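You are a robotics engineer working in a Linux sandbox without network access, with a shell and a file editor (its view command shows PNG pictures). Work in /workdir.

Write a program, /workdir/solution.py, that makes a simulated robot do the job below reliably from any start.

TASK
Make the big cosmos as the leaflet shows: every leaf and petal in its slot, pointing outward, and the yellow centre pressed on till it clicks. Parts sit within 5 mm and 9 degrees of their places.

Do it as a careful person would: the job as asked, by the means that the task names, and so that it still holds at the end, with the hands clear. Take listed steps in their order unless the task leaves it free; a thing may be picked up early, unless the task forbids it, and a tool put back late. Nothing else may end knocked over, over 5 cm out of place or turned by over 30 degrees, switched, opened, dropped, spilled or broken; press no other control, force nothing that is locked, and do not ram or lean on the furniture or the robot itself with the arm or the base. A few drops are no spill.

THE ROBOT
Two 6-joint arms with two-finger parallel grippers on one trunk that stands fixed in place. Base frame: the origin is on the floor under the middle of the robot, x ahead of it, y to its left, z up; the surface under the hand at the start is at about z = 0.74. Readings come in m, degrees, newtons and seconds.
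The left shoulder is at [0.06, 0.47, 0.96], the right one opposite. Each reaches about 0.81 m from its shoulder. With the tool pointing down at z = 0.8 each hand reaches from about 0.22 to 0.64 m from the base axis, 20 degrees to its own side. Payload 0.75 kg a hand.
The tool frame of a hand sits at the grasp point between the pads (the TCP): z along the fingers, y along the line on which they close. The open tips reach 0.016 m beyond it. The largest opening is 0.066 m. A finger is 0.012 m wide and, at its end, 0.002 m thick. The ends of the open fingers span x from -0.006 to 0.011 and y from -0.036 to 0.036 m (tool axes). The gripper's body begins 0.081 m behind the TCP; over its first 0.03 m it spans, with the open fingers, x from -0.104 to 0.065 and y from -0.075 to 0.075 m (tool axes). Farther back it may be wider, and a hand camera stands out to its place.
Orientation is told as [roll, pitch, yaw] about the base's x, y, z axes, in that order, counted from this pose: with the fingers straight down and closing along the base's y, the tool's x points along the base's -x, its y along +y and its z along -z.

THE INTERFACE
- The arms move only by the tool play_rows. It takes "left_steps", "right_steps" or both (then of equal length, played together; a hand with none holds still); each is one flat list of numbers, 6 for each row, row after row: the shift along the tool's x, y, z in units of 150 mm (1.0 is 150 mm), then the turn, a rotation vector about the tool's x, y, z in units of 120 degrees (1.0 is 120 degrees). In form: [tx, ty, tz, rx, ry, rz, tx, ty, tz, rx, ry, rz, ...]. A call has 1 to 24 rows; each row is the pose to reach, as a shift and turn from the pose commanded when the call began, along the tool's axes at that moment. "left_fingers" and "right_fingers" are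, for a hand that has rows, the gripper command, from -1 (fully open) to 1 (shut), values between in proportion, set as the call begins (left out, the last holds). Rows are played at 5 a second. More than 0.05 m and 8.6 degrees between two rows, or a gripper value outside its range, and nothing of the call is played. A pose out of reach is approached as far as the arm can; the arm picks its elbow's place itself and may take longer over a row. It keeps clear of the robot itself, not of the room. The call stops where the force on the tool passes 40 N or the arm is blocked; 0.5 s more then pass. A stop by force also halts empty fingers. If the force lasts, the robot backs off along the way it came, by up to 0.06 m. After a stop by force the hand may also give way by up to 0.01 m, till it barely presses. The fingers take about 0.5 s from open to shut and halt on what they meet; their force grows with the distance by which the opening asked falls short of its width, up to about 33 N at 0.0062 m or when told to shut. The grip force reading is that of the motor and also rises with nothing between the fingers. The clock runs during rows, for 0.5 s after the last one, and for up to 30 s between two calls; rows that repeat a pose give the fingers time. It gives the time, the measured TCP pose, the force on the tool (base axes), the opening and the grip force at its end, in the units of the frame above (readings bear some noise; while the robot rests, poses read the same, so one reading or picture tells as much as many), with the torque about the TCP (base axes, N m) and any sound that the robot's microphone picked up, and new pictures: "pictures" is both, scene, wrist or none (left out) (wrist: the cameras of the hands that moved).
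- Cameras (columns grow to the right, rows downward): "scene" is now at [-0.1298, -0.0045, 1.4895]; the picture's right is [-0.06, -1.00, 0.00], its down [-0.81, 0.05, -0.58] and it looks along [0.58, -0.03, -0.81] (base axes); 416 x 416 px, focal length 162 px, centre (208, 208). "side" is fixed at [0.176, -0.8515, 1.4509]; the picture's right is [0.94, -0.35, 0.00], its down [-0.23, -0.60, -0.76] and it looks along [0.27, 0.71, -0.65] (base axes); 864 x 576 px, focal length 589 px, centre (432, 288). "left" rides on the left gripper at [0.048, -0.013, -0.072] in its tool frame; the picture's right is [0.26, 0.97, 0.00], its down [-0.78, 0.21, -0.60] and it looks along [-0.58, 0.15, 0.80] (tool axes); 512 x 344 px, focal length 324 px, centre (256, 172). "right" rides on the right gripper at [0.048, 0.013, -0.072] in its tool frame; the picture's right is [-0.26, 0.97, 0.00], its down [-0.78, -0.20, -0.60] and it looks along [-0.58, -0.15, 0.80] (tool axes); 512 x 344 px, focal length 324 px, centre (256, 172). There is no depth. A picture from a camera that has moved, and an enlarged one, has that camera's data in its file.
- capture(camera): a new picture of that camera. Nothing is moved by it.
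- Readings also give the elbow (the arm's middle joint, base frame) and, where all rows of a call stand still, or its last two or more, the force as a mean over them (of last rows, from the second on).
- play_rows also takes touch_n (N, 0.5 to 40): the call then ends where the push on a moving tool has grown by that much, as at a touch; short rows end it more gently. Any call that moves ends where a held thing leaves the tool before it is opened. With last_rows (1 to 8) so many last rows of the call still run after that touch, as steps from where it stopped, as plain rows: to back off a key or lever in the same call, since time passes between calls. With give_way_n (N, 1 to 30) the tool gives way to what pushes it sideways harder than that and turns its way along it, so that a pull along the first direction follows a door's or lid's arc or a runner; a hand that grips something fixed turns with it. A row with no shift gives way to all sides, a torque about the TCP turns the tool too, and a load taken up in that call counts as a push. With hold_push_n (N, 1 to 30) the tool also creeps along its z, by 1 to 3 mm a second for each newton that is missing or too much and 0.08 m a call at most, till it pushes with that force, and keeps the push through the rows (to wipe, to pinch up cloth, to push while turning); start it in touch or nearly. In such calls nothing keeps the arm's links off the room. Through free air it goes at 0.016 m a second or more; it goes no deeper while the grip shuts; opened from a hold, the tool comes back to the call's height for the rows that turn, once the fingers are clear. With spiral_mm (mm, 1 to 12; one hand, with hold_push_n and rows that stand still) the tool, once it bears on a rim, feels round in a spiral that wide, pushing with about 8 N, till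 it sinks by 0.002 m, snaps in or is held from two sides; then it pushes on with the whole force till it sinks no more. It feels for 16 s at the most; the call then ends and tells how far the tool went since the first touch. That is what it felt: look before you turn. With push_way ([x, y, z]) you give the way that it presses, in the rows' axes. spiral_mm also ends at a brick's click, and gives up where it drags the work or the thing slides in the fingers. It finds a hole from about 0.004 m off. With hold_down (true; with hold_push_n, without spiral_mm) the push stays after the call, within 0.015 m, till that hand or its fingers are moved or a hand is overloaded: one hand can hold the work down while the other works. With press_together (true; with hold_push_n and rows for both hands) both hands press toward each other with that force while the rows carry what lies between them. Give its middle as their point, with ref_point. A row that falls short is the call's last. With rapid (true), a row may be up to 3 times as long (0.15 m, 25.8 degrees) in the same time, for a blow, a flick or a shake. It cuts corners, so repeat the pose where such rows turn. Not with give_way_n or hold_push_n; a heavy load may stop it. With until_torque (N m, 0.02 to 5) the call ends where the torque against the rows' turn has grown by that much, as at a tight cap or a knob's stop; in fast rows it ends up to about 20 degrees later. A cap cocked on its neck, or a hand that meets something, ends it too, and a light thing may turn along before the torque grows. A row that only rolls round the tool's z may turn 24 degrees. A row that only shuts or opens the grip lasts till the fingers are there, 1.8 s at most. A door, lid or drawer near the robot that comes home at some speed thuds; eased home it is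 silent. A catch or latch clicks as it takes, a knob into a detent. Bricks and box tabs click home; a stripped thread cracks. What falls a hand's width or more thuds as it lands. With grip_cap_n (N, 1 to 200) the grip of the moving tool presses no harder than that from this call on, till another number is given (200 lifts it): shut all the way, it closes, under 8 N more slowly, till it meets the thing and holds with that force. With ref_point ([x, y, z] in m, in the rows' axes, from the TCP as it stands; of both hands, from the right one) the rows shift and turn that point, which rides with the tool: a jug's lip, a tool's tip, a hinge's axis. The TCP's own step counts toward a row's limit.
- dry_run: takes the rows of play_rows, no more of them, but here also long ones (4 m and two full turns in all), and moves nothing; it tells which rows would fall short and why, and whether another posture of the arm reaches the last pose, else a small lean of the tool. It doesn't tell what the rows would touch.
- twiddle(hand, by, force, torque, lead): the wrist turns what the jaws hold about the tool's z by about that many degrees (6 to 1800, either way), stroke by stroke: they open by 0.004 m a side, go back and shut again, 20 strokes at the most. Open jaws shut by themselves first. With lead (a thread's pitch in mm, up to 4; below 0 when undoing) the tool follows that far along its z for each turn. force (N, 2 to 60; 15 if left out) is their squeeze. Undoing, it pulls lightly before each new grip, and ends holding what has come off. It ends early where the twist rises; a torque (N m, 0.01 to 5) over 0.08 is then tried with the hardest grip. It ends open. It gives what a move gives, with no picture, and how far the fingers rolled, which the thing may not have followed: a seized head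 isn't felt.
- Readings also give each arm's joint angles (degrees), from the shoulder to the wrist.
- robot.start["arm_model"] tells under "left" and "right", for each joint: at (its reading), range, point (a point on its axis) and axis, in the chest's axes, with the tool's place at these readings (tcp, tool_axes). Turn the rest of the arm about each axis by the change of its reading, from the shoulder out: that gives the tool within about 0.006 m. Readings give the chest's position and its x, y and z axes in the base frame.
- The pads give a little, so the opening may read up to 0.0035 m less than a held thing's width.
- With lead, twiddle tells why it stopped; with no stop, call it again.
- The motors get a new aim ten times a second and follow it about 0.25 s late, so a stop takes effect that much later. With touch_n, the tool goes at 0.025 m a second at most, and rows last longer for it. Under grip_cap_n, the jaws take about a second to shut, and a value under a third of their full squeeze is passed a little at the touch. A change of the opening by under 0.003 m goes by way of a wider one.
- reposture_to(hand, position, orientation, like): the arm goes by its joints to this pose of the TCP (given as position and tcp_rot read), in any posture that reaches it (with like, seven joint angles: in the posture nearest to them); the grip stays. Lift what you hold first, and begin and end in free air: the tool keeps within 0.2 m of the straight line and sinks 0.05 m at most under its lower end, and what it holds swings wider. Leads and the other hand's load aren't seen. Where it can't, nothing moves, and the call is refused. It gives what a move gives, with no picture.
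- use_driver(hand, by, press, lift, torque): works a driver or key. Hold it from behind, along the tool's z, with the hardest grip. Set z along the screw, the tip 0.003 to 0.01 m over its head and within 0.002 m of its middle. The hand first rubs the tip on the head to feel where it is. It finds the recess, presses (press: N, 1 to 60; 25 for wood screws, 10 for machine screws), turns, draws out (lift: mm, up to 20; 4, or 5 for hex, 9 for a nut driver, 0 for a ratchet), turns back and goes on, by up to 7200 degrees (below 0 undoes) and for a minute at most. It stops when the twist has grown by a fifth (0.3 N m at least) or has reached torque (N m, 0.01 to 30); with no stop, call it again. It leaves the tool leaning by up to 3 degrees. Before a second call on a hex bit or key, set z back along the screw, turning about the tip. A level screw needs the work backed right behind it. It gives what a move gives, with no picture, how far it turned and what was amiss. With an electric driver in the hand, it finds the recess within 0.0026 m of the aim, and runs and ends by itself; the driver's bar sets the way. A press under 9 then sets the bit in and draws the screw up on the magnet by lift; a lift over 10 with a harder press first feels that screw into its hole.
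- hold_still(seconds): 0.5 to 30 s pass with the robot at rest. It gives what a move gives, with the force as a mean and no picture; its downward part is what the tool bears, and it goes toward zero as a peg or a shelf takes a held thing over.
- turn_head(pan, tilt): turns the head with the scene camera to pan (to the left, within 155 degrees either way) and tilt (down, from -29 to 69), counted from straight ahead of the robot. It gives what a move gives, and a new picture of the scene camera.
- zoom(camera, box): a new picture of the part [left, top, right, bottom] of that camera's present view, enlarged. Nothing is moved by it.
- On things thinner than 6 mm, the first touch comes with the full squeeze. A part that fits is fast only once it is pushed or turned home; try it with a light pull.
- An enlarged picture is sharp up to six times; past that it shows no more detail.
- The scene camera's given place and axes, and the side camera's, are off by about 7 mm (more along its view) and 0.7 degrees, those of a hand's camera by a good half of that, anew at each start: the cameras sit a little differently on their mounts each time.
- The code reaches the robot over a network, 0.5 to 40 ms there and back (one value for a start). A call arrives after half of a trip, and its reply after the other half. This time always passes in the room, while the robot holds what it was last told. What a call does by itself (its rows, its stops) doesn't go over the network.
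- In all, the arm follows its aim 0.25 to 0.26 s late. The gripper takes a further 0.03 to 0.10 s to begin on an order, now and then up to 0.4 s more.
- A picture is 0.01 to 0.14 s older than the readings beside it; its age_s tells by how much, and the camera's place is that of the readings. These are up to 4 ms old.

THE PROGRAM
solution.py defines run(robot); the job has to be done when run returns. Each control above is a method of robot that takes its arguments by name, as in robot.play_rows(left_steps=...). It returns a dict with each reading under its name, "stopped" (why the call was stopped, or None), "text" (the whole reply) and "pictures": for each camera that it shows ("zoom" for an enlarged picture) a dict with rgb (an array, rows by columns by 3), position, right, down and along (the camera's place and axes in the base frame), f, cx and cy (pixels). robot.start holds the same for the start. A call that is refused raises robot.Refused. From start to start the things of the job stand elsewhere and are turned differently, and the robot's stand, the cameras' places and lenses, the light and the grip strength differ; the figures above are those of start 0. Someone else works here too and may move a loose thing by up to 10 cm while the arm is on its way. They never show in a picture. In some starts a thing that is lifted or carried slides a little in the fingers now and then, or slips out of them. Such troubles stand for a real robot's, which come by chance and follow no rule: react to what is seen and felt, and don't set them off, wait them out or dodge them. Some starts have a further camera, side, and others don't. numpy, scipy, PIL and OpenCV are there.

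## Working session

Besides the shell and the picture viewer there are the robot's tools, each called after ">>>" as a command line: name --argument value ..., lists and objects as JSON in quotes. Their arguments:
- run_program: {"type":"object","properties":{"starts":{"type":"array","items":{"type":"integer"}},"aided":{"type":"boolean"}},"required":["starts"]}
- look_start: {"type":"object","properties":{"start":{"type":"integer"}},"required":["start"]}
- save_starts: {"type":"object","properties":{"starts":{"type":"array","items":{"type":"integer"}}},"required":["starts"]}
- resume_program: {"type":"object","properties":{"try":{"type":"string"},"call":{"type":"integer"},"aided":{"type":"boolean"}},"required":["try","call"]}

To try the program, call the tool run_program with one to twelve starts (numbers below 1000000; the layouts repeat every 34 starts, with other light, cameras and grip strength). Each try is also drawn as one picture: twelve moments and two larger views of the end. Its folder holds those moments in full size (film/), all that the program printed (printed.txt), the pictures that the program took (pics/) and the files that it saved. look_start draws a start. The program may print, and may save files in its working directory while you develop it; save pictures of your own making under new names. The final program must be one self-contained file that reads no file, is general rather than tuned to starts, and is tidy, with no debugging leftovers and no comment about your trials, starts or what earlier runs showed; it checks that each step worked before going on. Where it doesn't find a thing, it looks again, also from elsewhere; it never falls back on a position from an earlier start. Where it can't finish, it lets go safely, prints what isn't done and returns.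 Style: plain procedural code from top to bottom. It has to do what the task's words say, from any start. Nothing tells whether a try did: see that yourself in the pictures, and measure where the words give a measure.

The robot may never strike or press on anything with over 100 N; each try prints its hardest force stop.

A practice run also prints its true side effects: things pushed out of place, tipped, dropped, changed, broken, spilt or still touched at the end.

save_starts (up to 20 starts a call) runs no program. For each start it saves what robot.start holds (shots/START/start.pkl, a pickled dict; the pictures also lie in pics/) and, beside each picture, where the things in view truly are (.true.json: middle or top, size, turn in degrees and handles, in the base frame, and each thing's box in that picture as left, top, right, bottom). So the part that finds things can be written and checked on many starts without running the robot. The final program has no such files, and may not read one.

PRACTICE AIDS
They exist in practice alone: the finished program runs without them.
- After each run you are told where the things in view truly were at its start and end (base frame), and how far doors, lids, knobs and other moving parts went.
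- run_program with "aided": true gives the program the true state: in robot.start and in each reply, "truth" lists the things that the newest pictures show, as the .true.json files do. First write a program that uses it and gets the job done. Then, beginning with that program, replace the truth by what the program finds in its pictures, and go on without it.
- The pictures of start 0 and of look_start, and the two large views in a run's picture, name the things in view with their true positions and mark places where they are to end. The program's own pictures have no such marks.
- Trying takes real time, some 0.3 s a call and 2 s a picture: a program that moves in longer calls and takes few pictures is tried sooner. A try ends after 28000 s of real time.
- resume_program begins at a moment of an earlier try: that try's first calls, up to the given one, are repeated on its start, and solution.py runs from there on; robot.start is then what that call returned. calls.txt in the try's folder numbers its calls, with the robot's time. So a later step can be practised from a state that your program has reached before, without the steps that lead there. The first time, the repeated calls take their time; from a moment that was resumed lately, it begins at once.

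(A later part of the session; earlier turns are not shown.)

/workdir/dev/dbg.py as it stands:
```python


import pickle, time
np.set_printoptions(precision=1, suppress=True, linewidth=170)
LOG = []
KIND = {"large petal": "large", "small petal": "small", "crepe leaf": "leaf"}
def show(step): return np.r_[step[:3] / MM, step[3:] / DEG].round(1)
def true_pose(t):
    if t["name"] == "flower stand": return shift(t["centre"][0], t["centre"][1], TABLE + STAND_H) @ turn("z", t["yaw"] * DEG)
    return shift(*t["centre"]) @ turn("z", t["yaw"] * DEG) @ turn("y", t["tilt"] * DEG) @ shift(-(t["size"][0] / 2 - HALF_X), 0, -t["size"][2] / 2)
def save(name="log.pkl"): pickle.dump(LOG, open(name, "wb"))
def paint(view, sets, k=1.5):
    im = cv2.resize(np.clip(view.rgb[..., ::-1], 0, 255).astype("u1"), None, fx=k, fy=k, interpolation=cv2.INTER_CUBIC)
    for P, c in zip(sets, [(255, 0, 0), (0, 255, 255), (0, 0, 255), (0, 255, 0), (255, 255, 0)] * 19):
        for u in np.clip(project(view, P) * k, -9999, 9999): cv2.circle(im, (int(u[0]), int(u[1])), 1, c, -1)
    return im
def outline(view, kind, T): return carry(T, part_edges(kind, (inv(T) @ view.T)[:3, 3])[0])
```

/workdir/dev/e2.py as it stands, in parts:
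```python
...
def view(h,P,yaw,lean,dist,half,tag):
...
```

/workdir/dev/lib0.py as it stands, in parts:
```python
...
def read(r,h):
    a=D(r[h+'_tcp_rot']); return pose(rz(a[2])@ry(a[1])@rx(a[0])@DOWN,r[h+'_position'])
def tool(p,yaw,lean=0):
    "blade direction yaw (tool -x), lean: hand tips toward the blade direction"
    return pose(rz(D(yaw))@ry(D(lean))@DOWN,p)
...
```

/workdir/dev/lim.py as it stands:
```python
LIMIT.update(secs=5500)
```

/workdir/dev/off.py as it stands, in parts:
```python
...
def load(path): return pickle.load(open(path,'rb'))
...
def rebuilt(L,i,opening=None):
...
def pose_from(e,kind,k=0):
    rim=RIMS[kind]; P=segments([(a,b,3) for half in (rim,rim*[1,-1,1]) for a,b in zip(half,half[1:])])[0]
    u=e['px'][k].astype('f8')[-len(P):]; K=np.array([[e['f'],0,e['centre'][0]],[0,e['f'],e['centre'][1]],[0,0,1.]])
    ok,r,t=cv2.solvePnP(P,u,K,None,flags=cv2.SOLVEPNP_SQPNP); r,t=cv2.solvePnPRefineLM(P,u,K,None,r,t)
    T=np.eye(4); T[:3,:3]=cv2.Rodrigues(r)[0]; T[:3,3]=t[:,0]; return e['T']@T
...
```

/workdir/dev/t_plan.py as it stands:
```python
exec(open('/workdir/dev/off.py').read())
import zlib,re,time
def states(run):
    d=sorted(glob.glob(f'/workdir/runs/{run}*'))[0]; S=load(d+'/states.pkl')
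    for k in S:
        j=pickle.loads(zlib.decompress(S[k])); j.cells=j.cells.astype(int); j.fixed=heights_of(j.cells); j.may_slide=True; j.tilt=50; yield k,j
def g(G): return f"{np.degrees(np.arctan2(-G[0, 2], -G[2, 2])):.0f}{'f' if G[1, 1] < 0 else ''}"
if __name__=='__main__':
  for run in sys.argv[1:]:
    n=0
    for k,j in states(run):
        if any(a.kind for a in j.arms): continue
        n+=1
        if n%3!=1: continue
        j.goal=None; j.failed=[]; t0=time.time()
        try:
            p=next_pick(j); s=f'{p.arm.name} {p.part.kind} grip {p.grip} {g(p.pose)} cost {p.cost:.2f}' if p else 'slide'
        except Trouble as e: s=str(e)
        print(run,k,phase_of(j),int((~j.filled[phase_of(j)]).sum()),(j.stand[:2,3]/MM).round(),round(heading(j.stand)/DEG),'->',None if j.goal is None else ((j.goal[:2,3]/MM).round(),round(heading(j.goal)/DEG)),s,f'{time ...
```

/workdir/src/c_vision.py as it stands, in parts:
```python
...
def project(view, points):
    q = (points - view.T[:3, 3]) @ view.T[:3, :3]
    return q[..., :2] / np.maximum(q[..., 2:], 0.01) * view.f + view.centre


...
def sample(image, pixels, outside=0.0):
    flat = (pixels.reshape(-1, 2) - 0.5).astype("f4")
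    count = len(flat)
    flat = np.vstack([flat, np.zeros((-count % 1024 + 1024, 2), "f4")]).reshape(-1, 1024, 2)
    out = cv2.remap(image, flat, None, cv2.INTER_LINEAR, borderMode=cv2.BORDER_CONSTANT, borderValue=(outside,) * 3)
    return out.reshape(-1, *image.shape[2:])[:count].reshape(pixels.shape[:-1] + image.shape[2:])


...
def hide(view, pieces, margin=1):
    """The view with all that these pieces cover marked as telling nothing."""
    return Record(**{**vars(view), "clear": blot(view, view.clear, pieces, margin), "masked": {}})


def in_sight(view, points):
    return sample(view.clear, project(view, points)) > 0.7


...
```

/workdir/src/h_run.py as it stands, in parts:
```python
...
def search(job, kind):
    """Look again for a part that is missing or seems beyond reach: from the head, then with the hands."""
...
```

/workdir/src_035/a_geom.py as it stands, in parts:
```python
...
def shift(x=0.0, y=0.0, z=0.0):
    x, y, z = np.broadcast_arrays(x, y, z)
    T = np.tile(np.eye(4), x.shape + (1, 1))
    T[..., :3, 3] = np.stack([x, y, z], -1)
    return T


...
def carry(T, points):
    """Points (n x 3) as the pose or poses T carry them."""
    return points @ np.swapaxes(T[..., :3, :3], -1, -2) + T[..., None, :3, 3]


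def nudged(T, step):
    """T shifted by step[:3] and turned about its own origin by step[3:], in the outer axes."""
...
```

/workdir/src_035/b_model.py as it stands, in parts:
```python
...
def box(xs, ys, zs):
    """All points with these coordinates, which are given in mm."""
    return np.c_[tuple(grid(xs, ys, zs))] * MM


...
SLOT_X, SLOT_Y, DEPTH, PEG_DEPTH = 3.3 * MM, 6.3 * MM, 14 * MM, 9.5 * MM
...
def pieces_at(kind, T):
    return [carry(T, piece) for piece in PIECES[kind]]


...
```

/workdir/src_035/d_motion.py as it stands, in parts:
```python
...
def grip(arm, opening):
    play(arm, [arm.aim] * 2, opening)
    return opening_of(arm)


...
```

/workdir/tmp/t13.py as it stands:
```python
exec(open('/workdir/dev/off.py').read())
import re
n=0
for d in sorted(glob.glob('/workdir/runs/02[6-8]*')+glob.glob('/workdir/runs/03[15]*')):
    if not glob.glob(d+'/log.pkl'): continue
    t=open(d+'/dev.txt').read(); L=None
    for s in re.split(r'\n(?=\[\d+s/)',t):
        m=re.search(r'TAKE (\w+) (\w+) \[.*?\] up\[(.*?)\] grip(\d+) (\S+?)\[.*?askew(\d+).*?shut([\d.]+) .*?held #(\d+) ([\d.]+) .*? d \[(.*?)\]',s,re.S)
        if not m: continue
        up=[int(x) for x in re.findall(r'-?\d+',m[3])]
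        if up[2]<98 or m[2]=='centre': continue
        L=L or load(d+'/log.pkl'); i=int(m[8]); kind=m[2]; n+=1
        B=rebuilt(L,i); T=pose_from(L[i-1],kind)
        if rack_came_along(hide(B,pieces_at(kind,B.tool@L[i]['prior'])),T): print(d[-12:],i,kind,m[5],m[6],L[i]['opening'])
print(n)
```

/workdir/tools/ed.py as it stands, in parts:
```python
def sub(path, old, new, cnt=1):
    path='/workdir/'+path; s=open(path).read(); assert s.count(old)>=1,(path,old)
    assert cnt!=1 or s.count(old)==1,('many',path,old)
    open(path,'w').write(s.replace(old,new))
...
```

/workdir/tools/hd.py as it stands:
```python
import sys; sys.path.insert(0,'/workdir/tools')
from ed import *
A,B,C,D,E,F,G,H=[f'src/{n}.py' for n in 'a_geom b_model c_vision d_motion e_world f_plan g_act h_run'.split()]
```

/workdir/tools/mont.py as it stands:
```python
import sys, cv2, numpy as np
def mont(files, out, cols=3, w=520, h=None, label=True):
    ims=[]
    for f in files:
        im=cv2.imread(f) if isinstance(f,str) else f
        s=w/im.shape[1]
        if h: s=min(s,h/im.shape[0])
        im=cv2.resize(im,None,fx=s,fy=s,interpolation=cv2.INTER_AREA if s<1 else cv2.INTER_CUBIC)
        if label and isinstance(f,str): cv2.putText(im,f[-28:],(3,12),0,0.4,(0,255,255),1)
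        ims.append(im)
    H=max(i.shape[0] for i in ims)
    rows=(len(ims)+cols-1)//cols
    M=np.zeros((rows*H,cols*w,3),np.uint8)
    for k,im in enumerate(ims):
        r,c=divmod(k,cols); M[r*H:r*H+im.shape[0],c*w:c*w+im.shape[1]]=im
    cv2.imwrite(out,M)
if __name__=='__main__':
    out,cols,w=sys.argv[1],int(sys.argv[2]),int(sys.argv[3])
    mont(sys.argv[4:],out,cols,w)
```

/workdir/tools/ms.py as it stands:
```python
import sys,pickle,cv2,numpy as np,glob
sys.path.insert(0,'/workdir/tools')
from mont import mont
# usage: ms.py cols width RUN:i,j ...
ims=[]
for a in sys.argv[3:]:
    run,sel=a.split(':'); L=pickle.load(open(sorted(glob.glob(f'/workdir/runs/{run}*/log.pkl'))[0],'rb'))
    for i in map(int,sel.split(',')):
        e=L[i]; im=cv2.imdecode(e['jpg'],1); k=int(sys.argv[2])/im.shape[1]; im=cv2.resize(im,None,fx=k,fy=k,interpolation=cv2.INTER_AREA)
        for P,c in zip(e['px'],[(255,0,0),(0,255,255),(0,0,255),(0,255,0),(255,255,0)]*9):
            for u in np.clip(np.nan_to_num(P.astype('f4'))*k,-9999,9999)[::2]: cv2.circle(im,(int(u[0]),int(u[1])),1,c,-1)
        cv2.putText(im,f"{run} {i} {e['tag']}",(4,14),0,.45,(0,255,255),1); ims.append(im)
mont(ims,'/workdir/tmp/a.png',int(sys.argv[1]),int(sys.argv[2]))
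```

```bash
cd /workdir; cat > tmp/t14.py <<'EOF'
exec(open('/workdir/dev/off.py').read())
import re
def feats(view,T):
    def light(points):
        return sample(view.light, project(view, carry(mouths, points))).mean(1)
    mouth, hole = T @ shift(0, 0, DEPTH), box((-1.5, 1.5), (-4, 0, 4), (0,))
    mouths, rims = nudged(mouth, box(range(-8, 9), range(-8, 9), (0,))), box((-7,), (-4, 0, 4), (0,))
    around = np.min([light(rims), *(light(box((-2, 2), (y,), (0,))) for y in (-10, 10))], 0)
    vis=[in_sight(view, carry(mouth, p)).mean() for p in (hole,rims,2*rims,box((-2,2),(-10,10),(0,)),box((7,),(-4,0,4),(0,)))]
    return max(around - light(hole)), vis, project(view,mouth[None,:3,3])[0]
out=[]
for d in sorted(glob.glob('/workdir/runs/02[6-8]*')+glob.glob('/workdir/runs/03[15]*')):
    if not glob.glob(d+'/log.pkl'): continue
    t=open(d+'/dev.txt').read(); L=None
    for s in re.split(r'\n(?=\[\d+s/)',t):
        m=re.search(r'TAKE (\w+) (\w+) \[.*?\] up\[(.*?)\] grip(\d+) (\S+?)\[.*?askew(\d+).*?shut([\d.]+) .*?held #(\d+) ([\d.]+) .*? d \[(.*?)\]',s,re.S)
        if not m: continue
        up=[int(x) for x in re.findall(r'-?\d+',m[3])]
        if up[2]<98 or m[2]=='centre': continue
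        L=L or load(d+'/log.pkl'); i=int(m[8]); kind=m[2]
        B=rebuilt(L,i); T=pose_from(L[i-1],kind)
        c,vis,u=feats(hide(B,pieces_at(kind,B.tool@L[i]['prior'])),T)
        out.append(c)
        if c<0.4: print(d[-12:],i,kind,m[5],m[6],L[i]['opening'],round(float(c),2),np.round(vis,2),u.round())
print(np.percentile(out,[1,5,10,50]))
EOF
python tmp/t14.py
```

```text
/026_start10 62 large -14 8 0.011 0.03 [1. 1. 1. 1. 1.] [263.  59.]
/026_start10 110 large -34 0 0.011 0.0 [1.  0.7 0.  1.  1. ] [283.  17.]
/026_start10 151 large -34 8 0.0109 0.15 [1.  0.  0.  0.8 1. ] [285.   8.]
s/026_start5 61 leaf 20f 0 0.0391 0.36 [0.3 0.  0.  0.5 0.7] [258.  78.]
/027_start11 5 leaf 5f 8 0.04 0.06 [0. 0. 0. 0. 0.] [256. 101.]
/027_start12 7 leaf 5f 0 0.0394 0.12 [0. 0. 0. 0. 0.] [265. 106.]
/027_start12 23 leaf 5f 8 0.039 0.23 [0. 0. 0. 0. 0.] [274. 101.]
s/027_start3 5 leaf 12f 0 0.0395 0.11 [0. 0. 0. 0. 0.] [259.  84.]
s/027_start3 155 large -34 0 0.0111 0.06 [0.  0.  0.  0.2 1. ] [269. -11.]
/028_start34 8 leaf 12f 0 0.0391 0.22 [0. 0. 0. 0. 0.] [259.  84.]
/028_start36 64 large -34 0 0.0109 0.15 [0.  0.  0.  0.2 1. ] [268. -12.]
/028_start38 59 large -0f 8 0.0111 -0.01 [0. 0. 0. 0. 0.] [266.  38.]
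/028_start39 7 leaf 12f 0 0.0393 0.06 [0. 0. 0. 0. 0.] [262.  84.]
/028_start50 304 small -34 0 0.0108 0.0 [0. 0. 0. 0. 0.] [254. -19.]
/031_start37 5 leaf 5f 0 0.0393 0.07 [0. 0. 0. 0. 0.] [267. 107.]
/031_start45 151 large -14f 0 0.011 0.05 [0.  0.  0.  0.2 0. ] [264.  89.]
/035_start22 141 large -14 0 0.0001 0.18 [1.  1.  0.3 1.  1. ] [274.  32.]
/035_start24 87 large -14 8 0.0114 0.11 [1.  1.  1.  1.  0.3] [249.  60.]
/035_start24 126 large -34 0 0.011 0.06 [1.  0.7 0.  1.  1. ] [280.  17.]
/035_start31 67 large -0 8 0.0118 0.18 [1. 1. 1. 1. 0.] [252.  99.]
[0.  0.1 0.8 1.2]
```

```bash
cd /workdir; python tools/ms.py 3 512 026_start10:110,151 035_start24:126 027_start3:155 028_start36:64 026_start5:61
```

```text
(no output)
```

View /workdir/tmp/a.png

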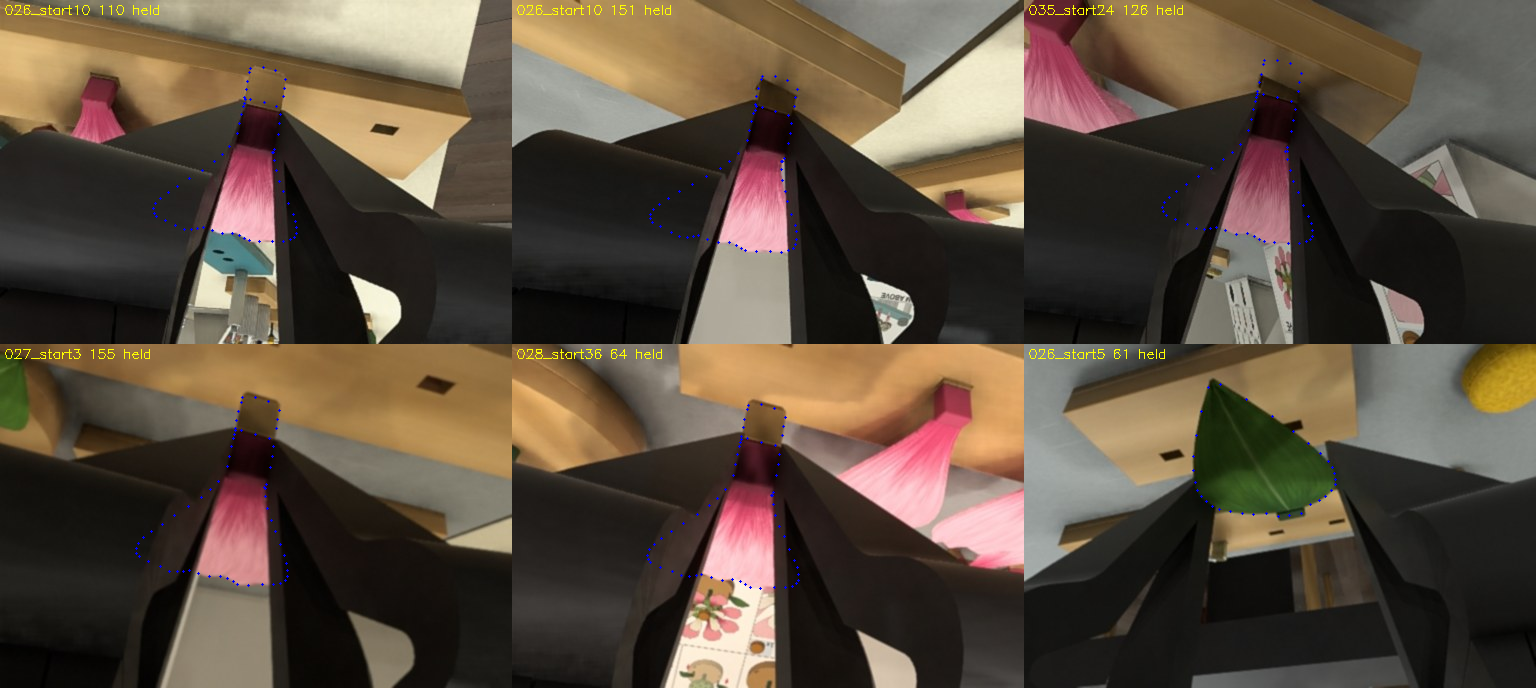

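```bash
cd /workdir; cp tools/hd.py tmp/e12.py; cat >> tmp/e12.py <<'EOF'
sub(G,'''    mouths, rims = nudged(mouth, box(range(-8, 9), range(-8, 9), (0,))), box((-7,), (-4, 0, 4), (0,))
    around = np.min([light(rims), *(light(box((-2, 2), (y,), (0,))) for y in (-10, 10))], 0)
    return in_sight(view, carry(mouth, np.vstack([hole, 2 * rims]))).all() and max(around - light(hole)) < 0.28
''','''    mouths = nudged(mouth, box(range(-8, 9), range(-8, 9), (0,)))
    around = np.min([light(box((-7,), (-4, 0, 4), (0,))), *(light(box((-2, 2), (y,), (0,))) for y in (-10, 10))], 0)
    return in_sight(view, carry(mouth, hole)).all() and max(around - light(hole)) < 0.28
''')
EOF
python tmp/e12.py; python tmp/t13.py; python dev/t_plan.py 035_start31 2>&1 | tail -15; ./mk.sh dev/trace.py dev/lim.py
```

```text
/026_start10 62 large -14 8 0.011
/026_start10 110 large -34 0 0.011
/026_start10 151 large -34 8 0.0109
/035_start22 141 large -14 0 0.0001
/035_start24 87 large -14 8 0.0114
/035_start24 126 large -34 0 0.011
/035_start31 67 large -0 8 0.0118
242
035_start31 7 leaf 2 [532. -18.] 89 -> (array([570.,   3.]), 20) slide 6.6s
035_start31 73 leaf 2 [519.   4.] 4 -> None right leaf grip 10 -48 cost 1.52 5.2s
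035_start31 182 leaf 1 [512. -26.] -86 -> None right leaf grip 5 -14f cost 1.78 5.6s
035_start31 211 leaf 1 [512. -26.] -86 -> (array([474., -19.]), -165) left large grip 0 0 cost 6.39 10.2s
035_start31 283 leaf 1 [492.  -8.] -152 -> (array([576., 146.]), -155) left large grip 4 -14 cost 1.09 7.2s
035_start31 342 leaf 1 [622. 260.] 124 -> (array([635., 287.]), -146) slide 6.3s
035_start31 384 leaf 1 [647. 303.] -148 -> (array([588., 160.]), -131) slide 6.3s
```

```bash
cd /workdir; cat src/c_vision.py
```

```text
# ---------------------------------------------------------------- pictures

def soft(x):
    return 0.5 + 0.5 * np.tanh(x)


def tint_of(rgb):
    """A camera's colour cast, from a picture that shows mostly the grey table."""
    pixels = np.log(rgb[::3, ::3].reshape(-1, 3) + 6.0)
    pixels, tint = pixels[pixels.mean(1) > 4.1], np.zeros(3)
    for spread in (0.35, 0.15, 0.08):
        tint = np.median(pixels[np.ptp(pixels - tint, axis=1) < spread], axis=0)
    return tint - tint.mean()


def make_view(picture, tint):
    """A picture with its camera's pose, and its colours as logarithms relative to the grey table."""
    u, _, v = np.linalg.svd(np.c_[picture["right"], picture["down"], picture["along"]])
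    T = shift(*picture["position"])
    T[:3, :3] = u @ v
    rgb = cv2.GaussianBlur(picture["rgb"].astype("f4"), (0, 0), 0.7)
    log = (np.log(rgb + 6) - tint).astype("f4")
    light = log.mean(2)
    table = np.median(np.r_[light[(np.ptp(log, axis=2) < 0.08) & (light > 4.1)], np.full(300, 5.0)])
    return Record(T=T, f=picture["f"], centre=np.array([picture["cx"], picture["cy"]]), rgb=rgb,
                  red=log[..., 0] - log[..., 1], blue=log[..., 2] - log[..., 1], light=light - np.float32(table),
                  clear=np.ones_like(light), colours={}, masked={}, tool=None)


def project(view, points):
    q = (points - view.T[:3, 3]) @ view.T[:3, :3]
    return q[..., :2] / np.maximum(q[..., 2:], 0.01) * view.f + view.centre


def cast(view, pixels, z):
    """Where the rays of these pixels meet the height z."""
    rays = np.c_[(pixels - view.centre) / view.f, np.ones(len(pixels))] @ view.T[:3, :3].T
    return view.T[:3, 3] + rays * ((z - view.T[2, 3]) / np.minimum(rays[:, 2], -0.05))[:, None]


def sample(image, pixels, outside=0.0):
    flat = (pixels.reshape(-1, 2) - 0.5).astype("f4")
    count = len(flat)
    flat = np.vstack([flat, np.zeros((-count % 1024 + 1024, 2), "f4")]).reshape(-1, 1024, 2)
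    out = cv2.remap(image, flat, None, cv2.INTER_LINEAR, borderMode=cv2.BORDER_CONSTANT, borderValue=(outside,) * 3)
    return out.reshape(-1, *image.shape[2:])[:count].reshape(pixels.shape[:-1] + image.shape[2:])


def blot(view, image, pieces, margin):
    """A copy of the image with these convex pieces blacked out, and a margin (pixels) round them."""
    image = image.copy()
    for piece in pieces:
        hull = cv2.convexHull(np.clip(project(view, piece), -9000, 9000).astype("i4"))
        cv2.fillConvexPoly(image, hull, 0)
        cv2.polylines(image, [hull], True, 0, 2 * margin + 1)
    return image


def hide(view, pieces, margin=1):
    """The view with all that these pieces cover marked as telling nothing."""
    return Record(**{**vars(view), "clear": blot(view, view.clear, pieces, margin), "masked": {}})


def in_sight(view, points):
    return sample(view.clear, project(view, points)) > 0.7


def wide_blur(image):
    small = cv2.resize(image.astype("f4"), None, fx=1 / 8, fy=1 / 8, interpolation=cv2.INTER_AREA)
    return cv2.resize(cv2.GaussianBlur(small, (0, 0), 4), image.shape[::-1])


def colour(view, name):
    """How well each pixel fits a material, from 0 to 1."""
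    if name not in view.colours:
        red, blue, light = view.red, view.blue, view.light
        if name == "large":
            fit = soft((red - 0.19) / 0.04) * soft((blue - 0.1 * red + 0.07) / 0.05) * soft((light + 1.5) / 0.2)
        elif name == "leaf":
            fit = soft((-red - 0.14) / 0.05) * soft((-blue - 0.2) / 0.08)
        elif name == "disc":
            fit = soft((0.13 - abs(red + 0.2)) / 0.03) * soft((-blue - 0.25) / 0.06) * soft((light + 0.85) / 0.1)
        elif name == "stem":
            fit = colour(view, "leaf") * soft((-light - 0.75) / 0.15)
        elif name == "wood":
            fit = soft((red - 0.12) / 0.04) * soft((-blue - 0.2) / 0.05) * soft((blue + 1.0) / 0.1)
        elif name == "centre":
            fit = soft((red - 0.14) / 0.05) * soft((0.55 - red) / 0.05) * soft((-blue - 0.95) / 0.15)
        elif name == "pale":
            fit = soft((0.11 - abs(red)) / 0.03) * soft((-blue - 0.17) / 0.05) * soft((blue + 0.75) / 0.1)
        elif name == "grey":
            fit = soft((0.1 - abs(red)) / 0.03) * soft((0.11 - abs(blue)) / 0.03) * soft((light + 1.0) / 0.1)
        elif name == "cream":
            fit = soft((red - blue - 0.1) / 0.02) * soft((0.26 - red + blue) / 0.02) * soft((light + 0.8) / 0.1)
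        elif name == "edge":
            grey = np.log(view.rgb + 8)
            fit = soft(((cv2.dilate(grey, np.ones((5, 5))) - cv2.erode(grey, np.ones((5, 5)))).max(2) - 0.14) / 0.05)
        elif name == "light":
            fit = np.clip(light, -1.5, 0)
        else:
            ground = np.zeros_like(light)
            for _ in range(2):
                table = colour(view, "grey") * (light < ground + 0.2)
                ground = wide_blur(table * light) / (wide_blur(table) + 0.02)
            fit = soft((light - ground - 0.17) / 0.06) * soft((0.12 - abs(red)) / 0.03) * soft((blue + 0.6) / 0.1)
        view.colours[name] = fit.astype("f4")
    return view.colours[name]


def share(view, name, poses, points):
    """For each pose, the share of these points that shows a material. Hidden points count for little."""
    if name not in view.masked:
        view.masked[name] = np.dstack([colour(view, name) * view.clear, view.clear])
    if len(poses) > 4000 or not len(poses):
        return in_batches(lambda some: share(view, name, some, points), poses, 4000)
    lens = np.c_[view.f * np.eye(3, 2), np.r_[view.centre - 0.5, 1]] @ inv(view.T)[:3]
    x, y, z = np.moveaxis(lens @ poses, 1, 0).astype("f4") @ np.c_[points, np.ones(len(points))].T.astype("f4")
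    z = np.maximum(z, 0.01)
    fit, seen = cv2.reduce(cv2.remap(view.masked[name], x / z, y / z, cv2.INTER_LINEAR), 1, cv2.REDUCE_AVG)[:, 0].T
    return fit / (0.25 + 0.75 * seen)


# ---------------------------------------------------------------- fitting a shape to a picture

def spread_of(mm, degrees):
    return np.r_[np.broadcast_to(mm, 3) * MM, np.broadcast_to(degrees, 3) * DEG]


def polish(score, T, spread, rounds=7, count=160):
    """Climb score(poses) from the pose T by ever smaller random steps."""
    for k in range(rounds):
        steps = RANDOM.normal(size=(count, 6)) * spread * 0.72 ** k
        steps[0] = 0
        poses = nudged(T, steps)
        scores = score(poses)
        T = poses[scores.argmax()]
    return T, float(scores.max())


def find_edges(view, points, tangents, reach):
    """For each point, the strongest edge across its tangent within reach (pixels)."""
    def change(values):
        step = values[:, 8:] - values[:, :-8]
        return np.nan_to_num(norm(step - 0.7 * step.mean(-1, keepdims=True)))

    at = project(view, points)
    along = project(view, points + 1e-4 * tangents) - at
    normal = along[:, ::-1] * [1, -1] / (norm(along)[:, None] + 1e-12)
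    steps = np.arange(-4 * np.ceil(reach) - 12, 4 * np.ceil(reach) + 13) / 4
    across = at[:, None] + normal[:, None] * steps[:, None]
    profile = sample(view.rgb, across, np.nan)
    strength, steps, rows = change(np.log(profile + 8)), steps[4:-4], np.arange(len(at))
    peak = (strength[:, 5:-5] >= strength[:, 6:-4]) & (strength[:, 5:-5] >= strength[:, 4:-6])
    peak &= sample(view.clear, across[:, 9:-9]) > 0.7
    best = (peak * np.sqrt(strength[:, 5:-5]) * np.exp(-0.5 * (steps[5:-5] / reach) ** 2)).argmax(1) + 5
    near = best[:, None] + np.arange(-5, 6)
    slope = change(profile)[rows[:, None], near]
    weight = np.maximum(slope - 0.75 * slope.max(1, keepdims=True), 0) + 1e-9
    offset = (weight * steps[near]).sum(1) / weight.sum(1)
    found = peak[rows, best - 5] & (strength[rows, best] > 0.035) & np.isfinite(profile).all((1, 2))
    return at + normal * offset[:, None], normal, found


def fit_edges(views, edges, T, spread, reaches):
    """Move the pose T till its edges(eye) lie on edges of the pictures.

    spread tells how far it may move along and about its own axes, reaches how far (mm) each round looks.
    Gives the pose and the share of the edge points in sight that were met.
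    """
    prior, met = T, 0.0
    for reach in reaches:
        matches = []
        for view in views:
            points, tangents = edges((inv(T) @ view.T)[:3, 3])
            seen = in_sight(view, carry(T, points))
            if seen.any():
                points, tangents = points[seen], tangents[seen] @ T[:3, :3].T
                pixels = np.clip(reach * MM * view.f / np.median(norm(carry(T, points) - view.T[:3, 3])), 1.5, 60)
                matches.append((view, points, *find_edges(view, carry(T, points), tangents, pixels), pixels / 3))
        if not matches:
            return T, 0.0
        for _ in range(3):
            tries = T @ nudged(np.eye(4), np.vstack([np.zeros(6), 1e-5 * np.eye(6)]))
            miss = np.hstack([((project(view, carry(tries, points)) - target) * normal).sum(-1) / noise + 1e3 * ~found
                              for view, points, target, normal, found, noise in matches])
            slope = (miss[1:] - miss[0]) / 1e-5
            weight = (miss[0] < 500) / (1 + miss[0] ** 2) ** 1.5
            pull = np.diag(1 / spread ** 2)
            step = np.linalg.solve((slope * weight) @ slope.T + pull,
                                   pull @ gap(np.eye(4), inv(T) @ prior) - (slope * weight) @ miss[0])
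            T = T @ nudged(np.eye(4), step)
        met = float((abs(miss[0]) < 1.5).sum() / max(miss.shape[1], 25))
    return T, met


# ---------------------------------------------------------------- finding the parts

STALK = {"large": "large", "small": "pale", "leaf": "stem"}
ON_COLLAR, ON_TAB = box((0,), (-3, 3), (19, 23, 27)), box((0,), (-3, 3), (4, 8, 12))
BESIDE_STALK = box((0,), (-10, 10), (8, 16, 24)), box((-8, 8), (0,), (8, 15, 22))


def part_score(view, kind, poses):
    """How well the picture fits a part at each of these poses (about 1 at best).

    A blade that is seen edge-on or in the shade shows little colour; then the stalk and the outline count.
    """
    def at(name, points):
        return share(view, name, poses, points)

    blade = at(kind, INSIDE[kind]) - 0.8 * at(kind, AROUND[kind])
    if kind == "centre":
        return blade - at("small", rings((22, 10), count=24))
    collar, tab = at(STALK[kind], ON_COLLAR), at("wood", ON_TAB)
    stalk = collar - np.minimum(*(at(STALK[kind], points) for points in BESIDE_STALK))
    outline = at("edge", OUTLINES[kind][0][1::3])
    return np.maximum(0.75 * blade + 0.25 * stalk + 0.1 * tab, stalk * tab * (0.2 + 0.55 * outline + 0.2 * blade))


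def candidates(view, kind, showing, anchor, pitch, near, within, fits):
    """Resting poses of a part that have its point anchor where the picture is showing something, and that fit."""
    pixels = np.argwhere((showing * view.clear)[::2, ::2] > 0.6)[:, ::-1] * 2 + 0.5
    spins, found = turn("z", np.arange(0, 360, 360 if kind == "centre" else 15) * DEG), []
    for rest in resting_poses(kind):
        x, y, z = carry(rest, anchor[None])[0]
        places = np.unique(np.round(cast(view, pixels, z)[:, :2] / pitch), axis=0) * pitch
        keep = (places[:, 0] > 0.2) & (places[:, 0] < 0.8) & (abs(places[:, 1]) < 0.72)
        places = places[keep if near is None else norm(places - near[:2]) < within]
        poses = (shift(places[:, :1], places[:, 1:]) @ spins @ shift(-x, -y) @ rest).reshape(-1, 4, 4)
        poses = poses[fits(poses)]
        found.append(poses[part_score(view, kind, poses) > 0.25])
    return np.concatenate(found)


def on_ground(kind, poses, level=TABLE):
    """The poses raised or lowered till the part touches that level."""
    return shift(0, 0, level - carry(poses, BODY[kind])[..., 2].min(-1)) @ poses


def resting_poses(kind):
    """How a part rests: upright in a rack, lying on the table or a rack, or as it may after a fall."""
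    if kind == "centre":
        return shift(0, 0, TABLE + np.array([0, RACK_H]))
    tilts = np.array([4 * DEG, *(LYING[kind] + np.array([0, -13, 12, 0]) * DEG)])
    poses = shift(0, 0, TABLE + np.array([6, 2, 2, 21, 22]) * MM) @ turn("y", tilts)
    keel, side, back = np.array(FALLEN[kind]) * DEG
    fallen = turn("x", [keel, -keel, side, -side, 0]) @ turn("y", [*tilts[[1, 1]], -np.pi / 2, -np.pi / 2, back])
    return np.concatenate([poses, on_ground(kind, fallen)])


def find_parts(view, kind, most, near=None, within=np.inf):
    """The poses that fit a part of this kind best, with their scores. What one explains is wiped for the next."""
    def score(T):
        return part_score(view, kind, T @ inv(middle)) - 0.03 * (T[:, 2, 2] < 0.3) - 0.03 * abs(T[:, 2, 1])

    own = {name: colour(view, name) for name in (kind, STALK.get(kind, kind))}
    view = Record(**{**vars(view), "colours": {**view.colours, **own}, "masked": {}})
    middle, found = shift(*MIDDLE[kind]), []
    poses = candidates(view, kind, own[kind], MIDDLE[kind], 0.008, near, within,
                       lambda T: share(view, kind, T, INSIDE[kind][::3]) > 0.3)
    if kind != "centre":
        by_wood = own[STALK[kind]] * cv2.dilate(colour(view, "wood"), np.ones((7, 7)))
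        more = candidates(view, kind, by_wood, (TAB + 2 * MM) * UP, 0.004, near, within + 0.04,
                          lambda T: share(view, STALK[kind], T, ON_COLLAR) * share(view, "wood", T, ON_TAB) > 0.5)
        poses = np.concatenate([poses, more])
    poses = poses @ middle
    scores, places = score(poses), cast(view, project(view, poses[:, :3, 3]), TABLE + RACK_H)
    while len(found) < most and scores.max(initial=0) > 0.3:
        distance = norm(places - places[scores.argmax()])
        starts, left, rough, fine = poses[distance < 0.025], scores[distance < 0.025], [], []
        while len(rough) < 12 and left.max() > max(0.25, scores.max() - 0.3):
            first = starts[left.argmax()]
            rough.append(polish(score, first, spread_of((3, 3, 1), 0 if kind == "centre" else (3, 3, 7))))
            left[norm((starts - first)[:, :3, :2].reshape(-1, 6)) < 0.4] = -1
        for T, fit in sorted(rough, key=lambda t: -t[1])[:6]:
            T, met = fit_part([view], kind, T @ inv(middle), spread_of(2, 3), (2.5, 1.5, 0.8))
            fine.append((T, 0.7 * fit + 0.3 * met))
        found.append(max(fine, key=lambda t: t[1]))
        view.colours |= {name: blot(view, colour(view, name), pieces_at(kind, found[-1][0]), 2) for name in own}
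        view.masked = {}
        around = (distance < 0.09) & (scores > 0.25)
        scores[around] = np.minimum(scores[around], score(poses[around]))
        scores[distance < 0.01] = -1
    return sorted(found, key=lambda t: -t[1])


def reversed_in_depth(kind, T, eye):
    """The pose in which a part looks much as it does at T, but with near and far exchanged."""
    middle = middle_of(kind, T)
    ray = (middle - eye) / norm(middle - eye)
    return (np.eye(4) - 2 * np.outer(np.r_[ray, 0], np.r_[ray, -ray @ middle])) @ T @ np.diag([1, -1, 1, 1])


def fit_any_way_up(view, kind, T):
    """The pose T, or one that looks alike but fits plainly better: a part that has fallen may lean on anything."""
    def rated(pose, met):
        height = carry(pose, BODY[kind])[:, 2].min() - TABLE
        return pose, met + 0.5 * part_score(view, kind, pose[None])[0] - 5 * max(abs(height - 0.012) - 0.022, 0)

    if kind == "centre":
        return T
    eye, pivot = view.T[:3, 3], shift(*MIDDLE[kind])
    T, met = fit_part([view], kind, T, spread_of(1, 2), (1.5, 0.8, 0.8))
    fits = [rated(T, met + 0.06)]
    for start in (T, reversed_in_depth(kind, T, eye)) * 5 * (met < 0.85):
        step = np.r_[(middle_of(kind, T) - eye) * RANDOM.normal(0, 0.07), RANDOM.normal(0, 7 * DEG, 3)]
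        start = polish(lambda poses: part_score(view, kind, poses @ inv(pivot)), nudged(start @ pivot, step),
                       spread_of(3, 5), 6, 120)[0]
        fits.append(rated(*fit_part([view], kind, start @ inv(pivot), spread_of(8, 8), (3, 2.5, 1.5, 1.2, 0.8, 0.8))))
    return max(fits, key=lambda fit: fit[1])[0]


def fit_part(views, kind, T, spread, reaches=(3, 2, 1.2, 0.8, 0.6), with_tab=True):
    def edges(eye):
        points, tangents = part_edges(kind, eye + pivot[:3, 3], with_tab)
        return points - pivot[:3, 3], tangents

    pivot = np.eye(4) if kind == "centre" else HEAD
    T, met = fit_edges(views, edges, T @ pivot, spread * (np.repeat([1, 0.3], 3) if kind == "centre" else 1), reaches)
    return T @ inv(pivot), met


# ---------------------------------------------------------------- finding the stand

def empty_slots(filled, kinds=("leaf", "large", "small")):
    return np.concatenate([SLOTS[kind][~filled[kind]] for kind in kinds])


def stand_edges(filled, eye):
    """The edges of the stand and of the parts in it that show from the place eye."""
    toward, all_round = np.arctan2(eye[1], eye[0]), np.arange(0, 360, 6) * DEG
    sides = toward + np.arccos(min(BOSS_R / norm(eye[:2]), 1)) * np.array([1, -1])
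    outlines = [slot_edges(empty_slots(filled)), arc(DISC_R, 0, all_round), silhouette(BOSS, eye), silhouette(PEG, eye),
                arc(BASE_R, BASE_TOP, all_round[norm(eye[:2]) * np.cos(all_round - toward) < BASE_R]),
                arc(BOSS_R, BASE_TOP, toward + np.arange(-60, 61, 20) * DEG),
                segments([(foot, foot + [0, 0, 0.053], 12) for foot in arc(BOSS_R, BASE_TOP + 2 * MM, sides)[0]])]
    for kind in RIMS:
        for seat in SEATS[kind][filled[kind]] @ SLUMP:
            points, tangents = part_edges(kind, (inv(seat) @ np.r_[eye, 1])[:3], with_tab=False)
            keep = (points[:, 0] < HALF_X + MM) | (np.arange(len(points)) % 6 == 0)
            outlines.append((carry(seat, points[keep]), tangents[keep] @ seat[:3, :3].T))
    points, tangents = (np.vstack(part) for part in zip(*outlines))
    through = points + (eye - points) * (points[:, 2:] + DISC_H / 2) / (points[:, 2:] - eye[2])
    under_disc = (points[:, 2] < -MM) & (norm(through[:, :2]) < DISC_R + 12 * MM)
    seen = ~under_disc & unhidden(points, [BOSS, PEG, *seated_pieces(np.eye(4), filled)], eye)
    return points[seen], tangents[seen]


def fit_stand(views, T, filled, spread, reaches):
    return fit_edges(views, lambda eye: stand_edges(filled, eye), T, spread, reaches)


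def disc_score(view, poses):
    return (share(view, "disc", poses, rings((35, 0), (51, 0), (51, -14), count=24))
            - share(view, "disc", poses, rings((63, -7), count=24)))


def stand_score(view, poses, filled):
    """How well the picture fits the disc, its empty slots and the petals in the others."""
    def at(slots, points):
        return carry(slots, points).reshape(-1, 3)

    score = disc_score(view, poses)
    for kind in RIMS:
        empty, seats = SLOTS[kind][~filled[kind]], SEATS[kind][filled[kind]]
        if len(empty):
            score += 0.1 * len(empty) * (share(view, "light", poses, at(empty, box((0,), (-9, 9), (0,))))
                                         - share(view, "light", poses, at(empty, box((0,), (-4, 0, 4), (0,)))))
        if len(seats):
            score += 0.12 * len(seats) * (share(view, kind, poses, at(seats, INSIDE[kind][::3]))
                                          - share(view, kind, poses, at(seats, AROUND[kind][::3])))
    return score


def track_stand(view, T, filled, mm):
    """The stand's pose and score, looking only near the pose T."""
    return polish(lambda poses: stand_score(view, poses, filled), T, spread_of(mm, (1.5, 1.5, 2.5)), 8, 250)


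def find_stand(view, filled):
    """The stand's pose and score, looking everywhere."""
    pixels = np.argwhere(colour(view, "disc")[::2, ::2] > 0.6)[:, ::-1] * 2 + 0.5
    places = np.unique(np.round(cast(view, pixels, TABLE + STAND_H)[:, :2] / 0.004), axis=0) * 0.004
    places = places[(places[:, 0] > 0.2) & (places[:, 0] < 0.8)]
    if not len(places):
        return None, 0.0
    poses = shift(*places.T, TABLE + STAND_H)
    rough = disc_score(view, poses) + filled["large"].mean() * share(view, "large", poses, rings((100, 28)))
    x, y, yaw = grid(np.arange(-3, 4) * 3 * MM, np.arange(-3, 4) * 3 * MM, np.arange(0, 360, 3) * DEG)
    poses = poses[rough.argmax()] @ shift(x, y) @ turn("z", yaw)
    scores, tries = stand_score(view, poses, filled), []
    for _ in range(6):
        tries.append(polish(lambda T: stand_score(view, T, filled), poses[scores.argmax()], spread_of(2, 1.5)))
        scores[np.cos(yaw - yaw[scores.argmax()]) > 0.95] = -9
    return max(tries, key=lambda t: t[1])
```

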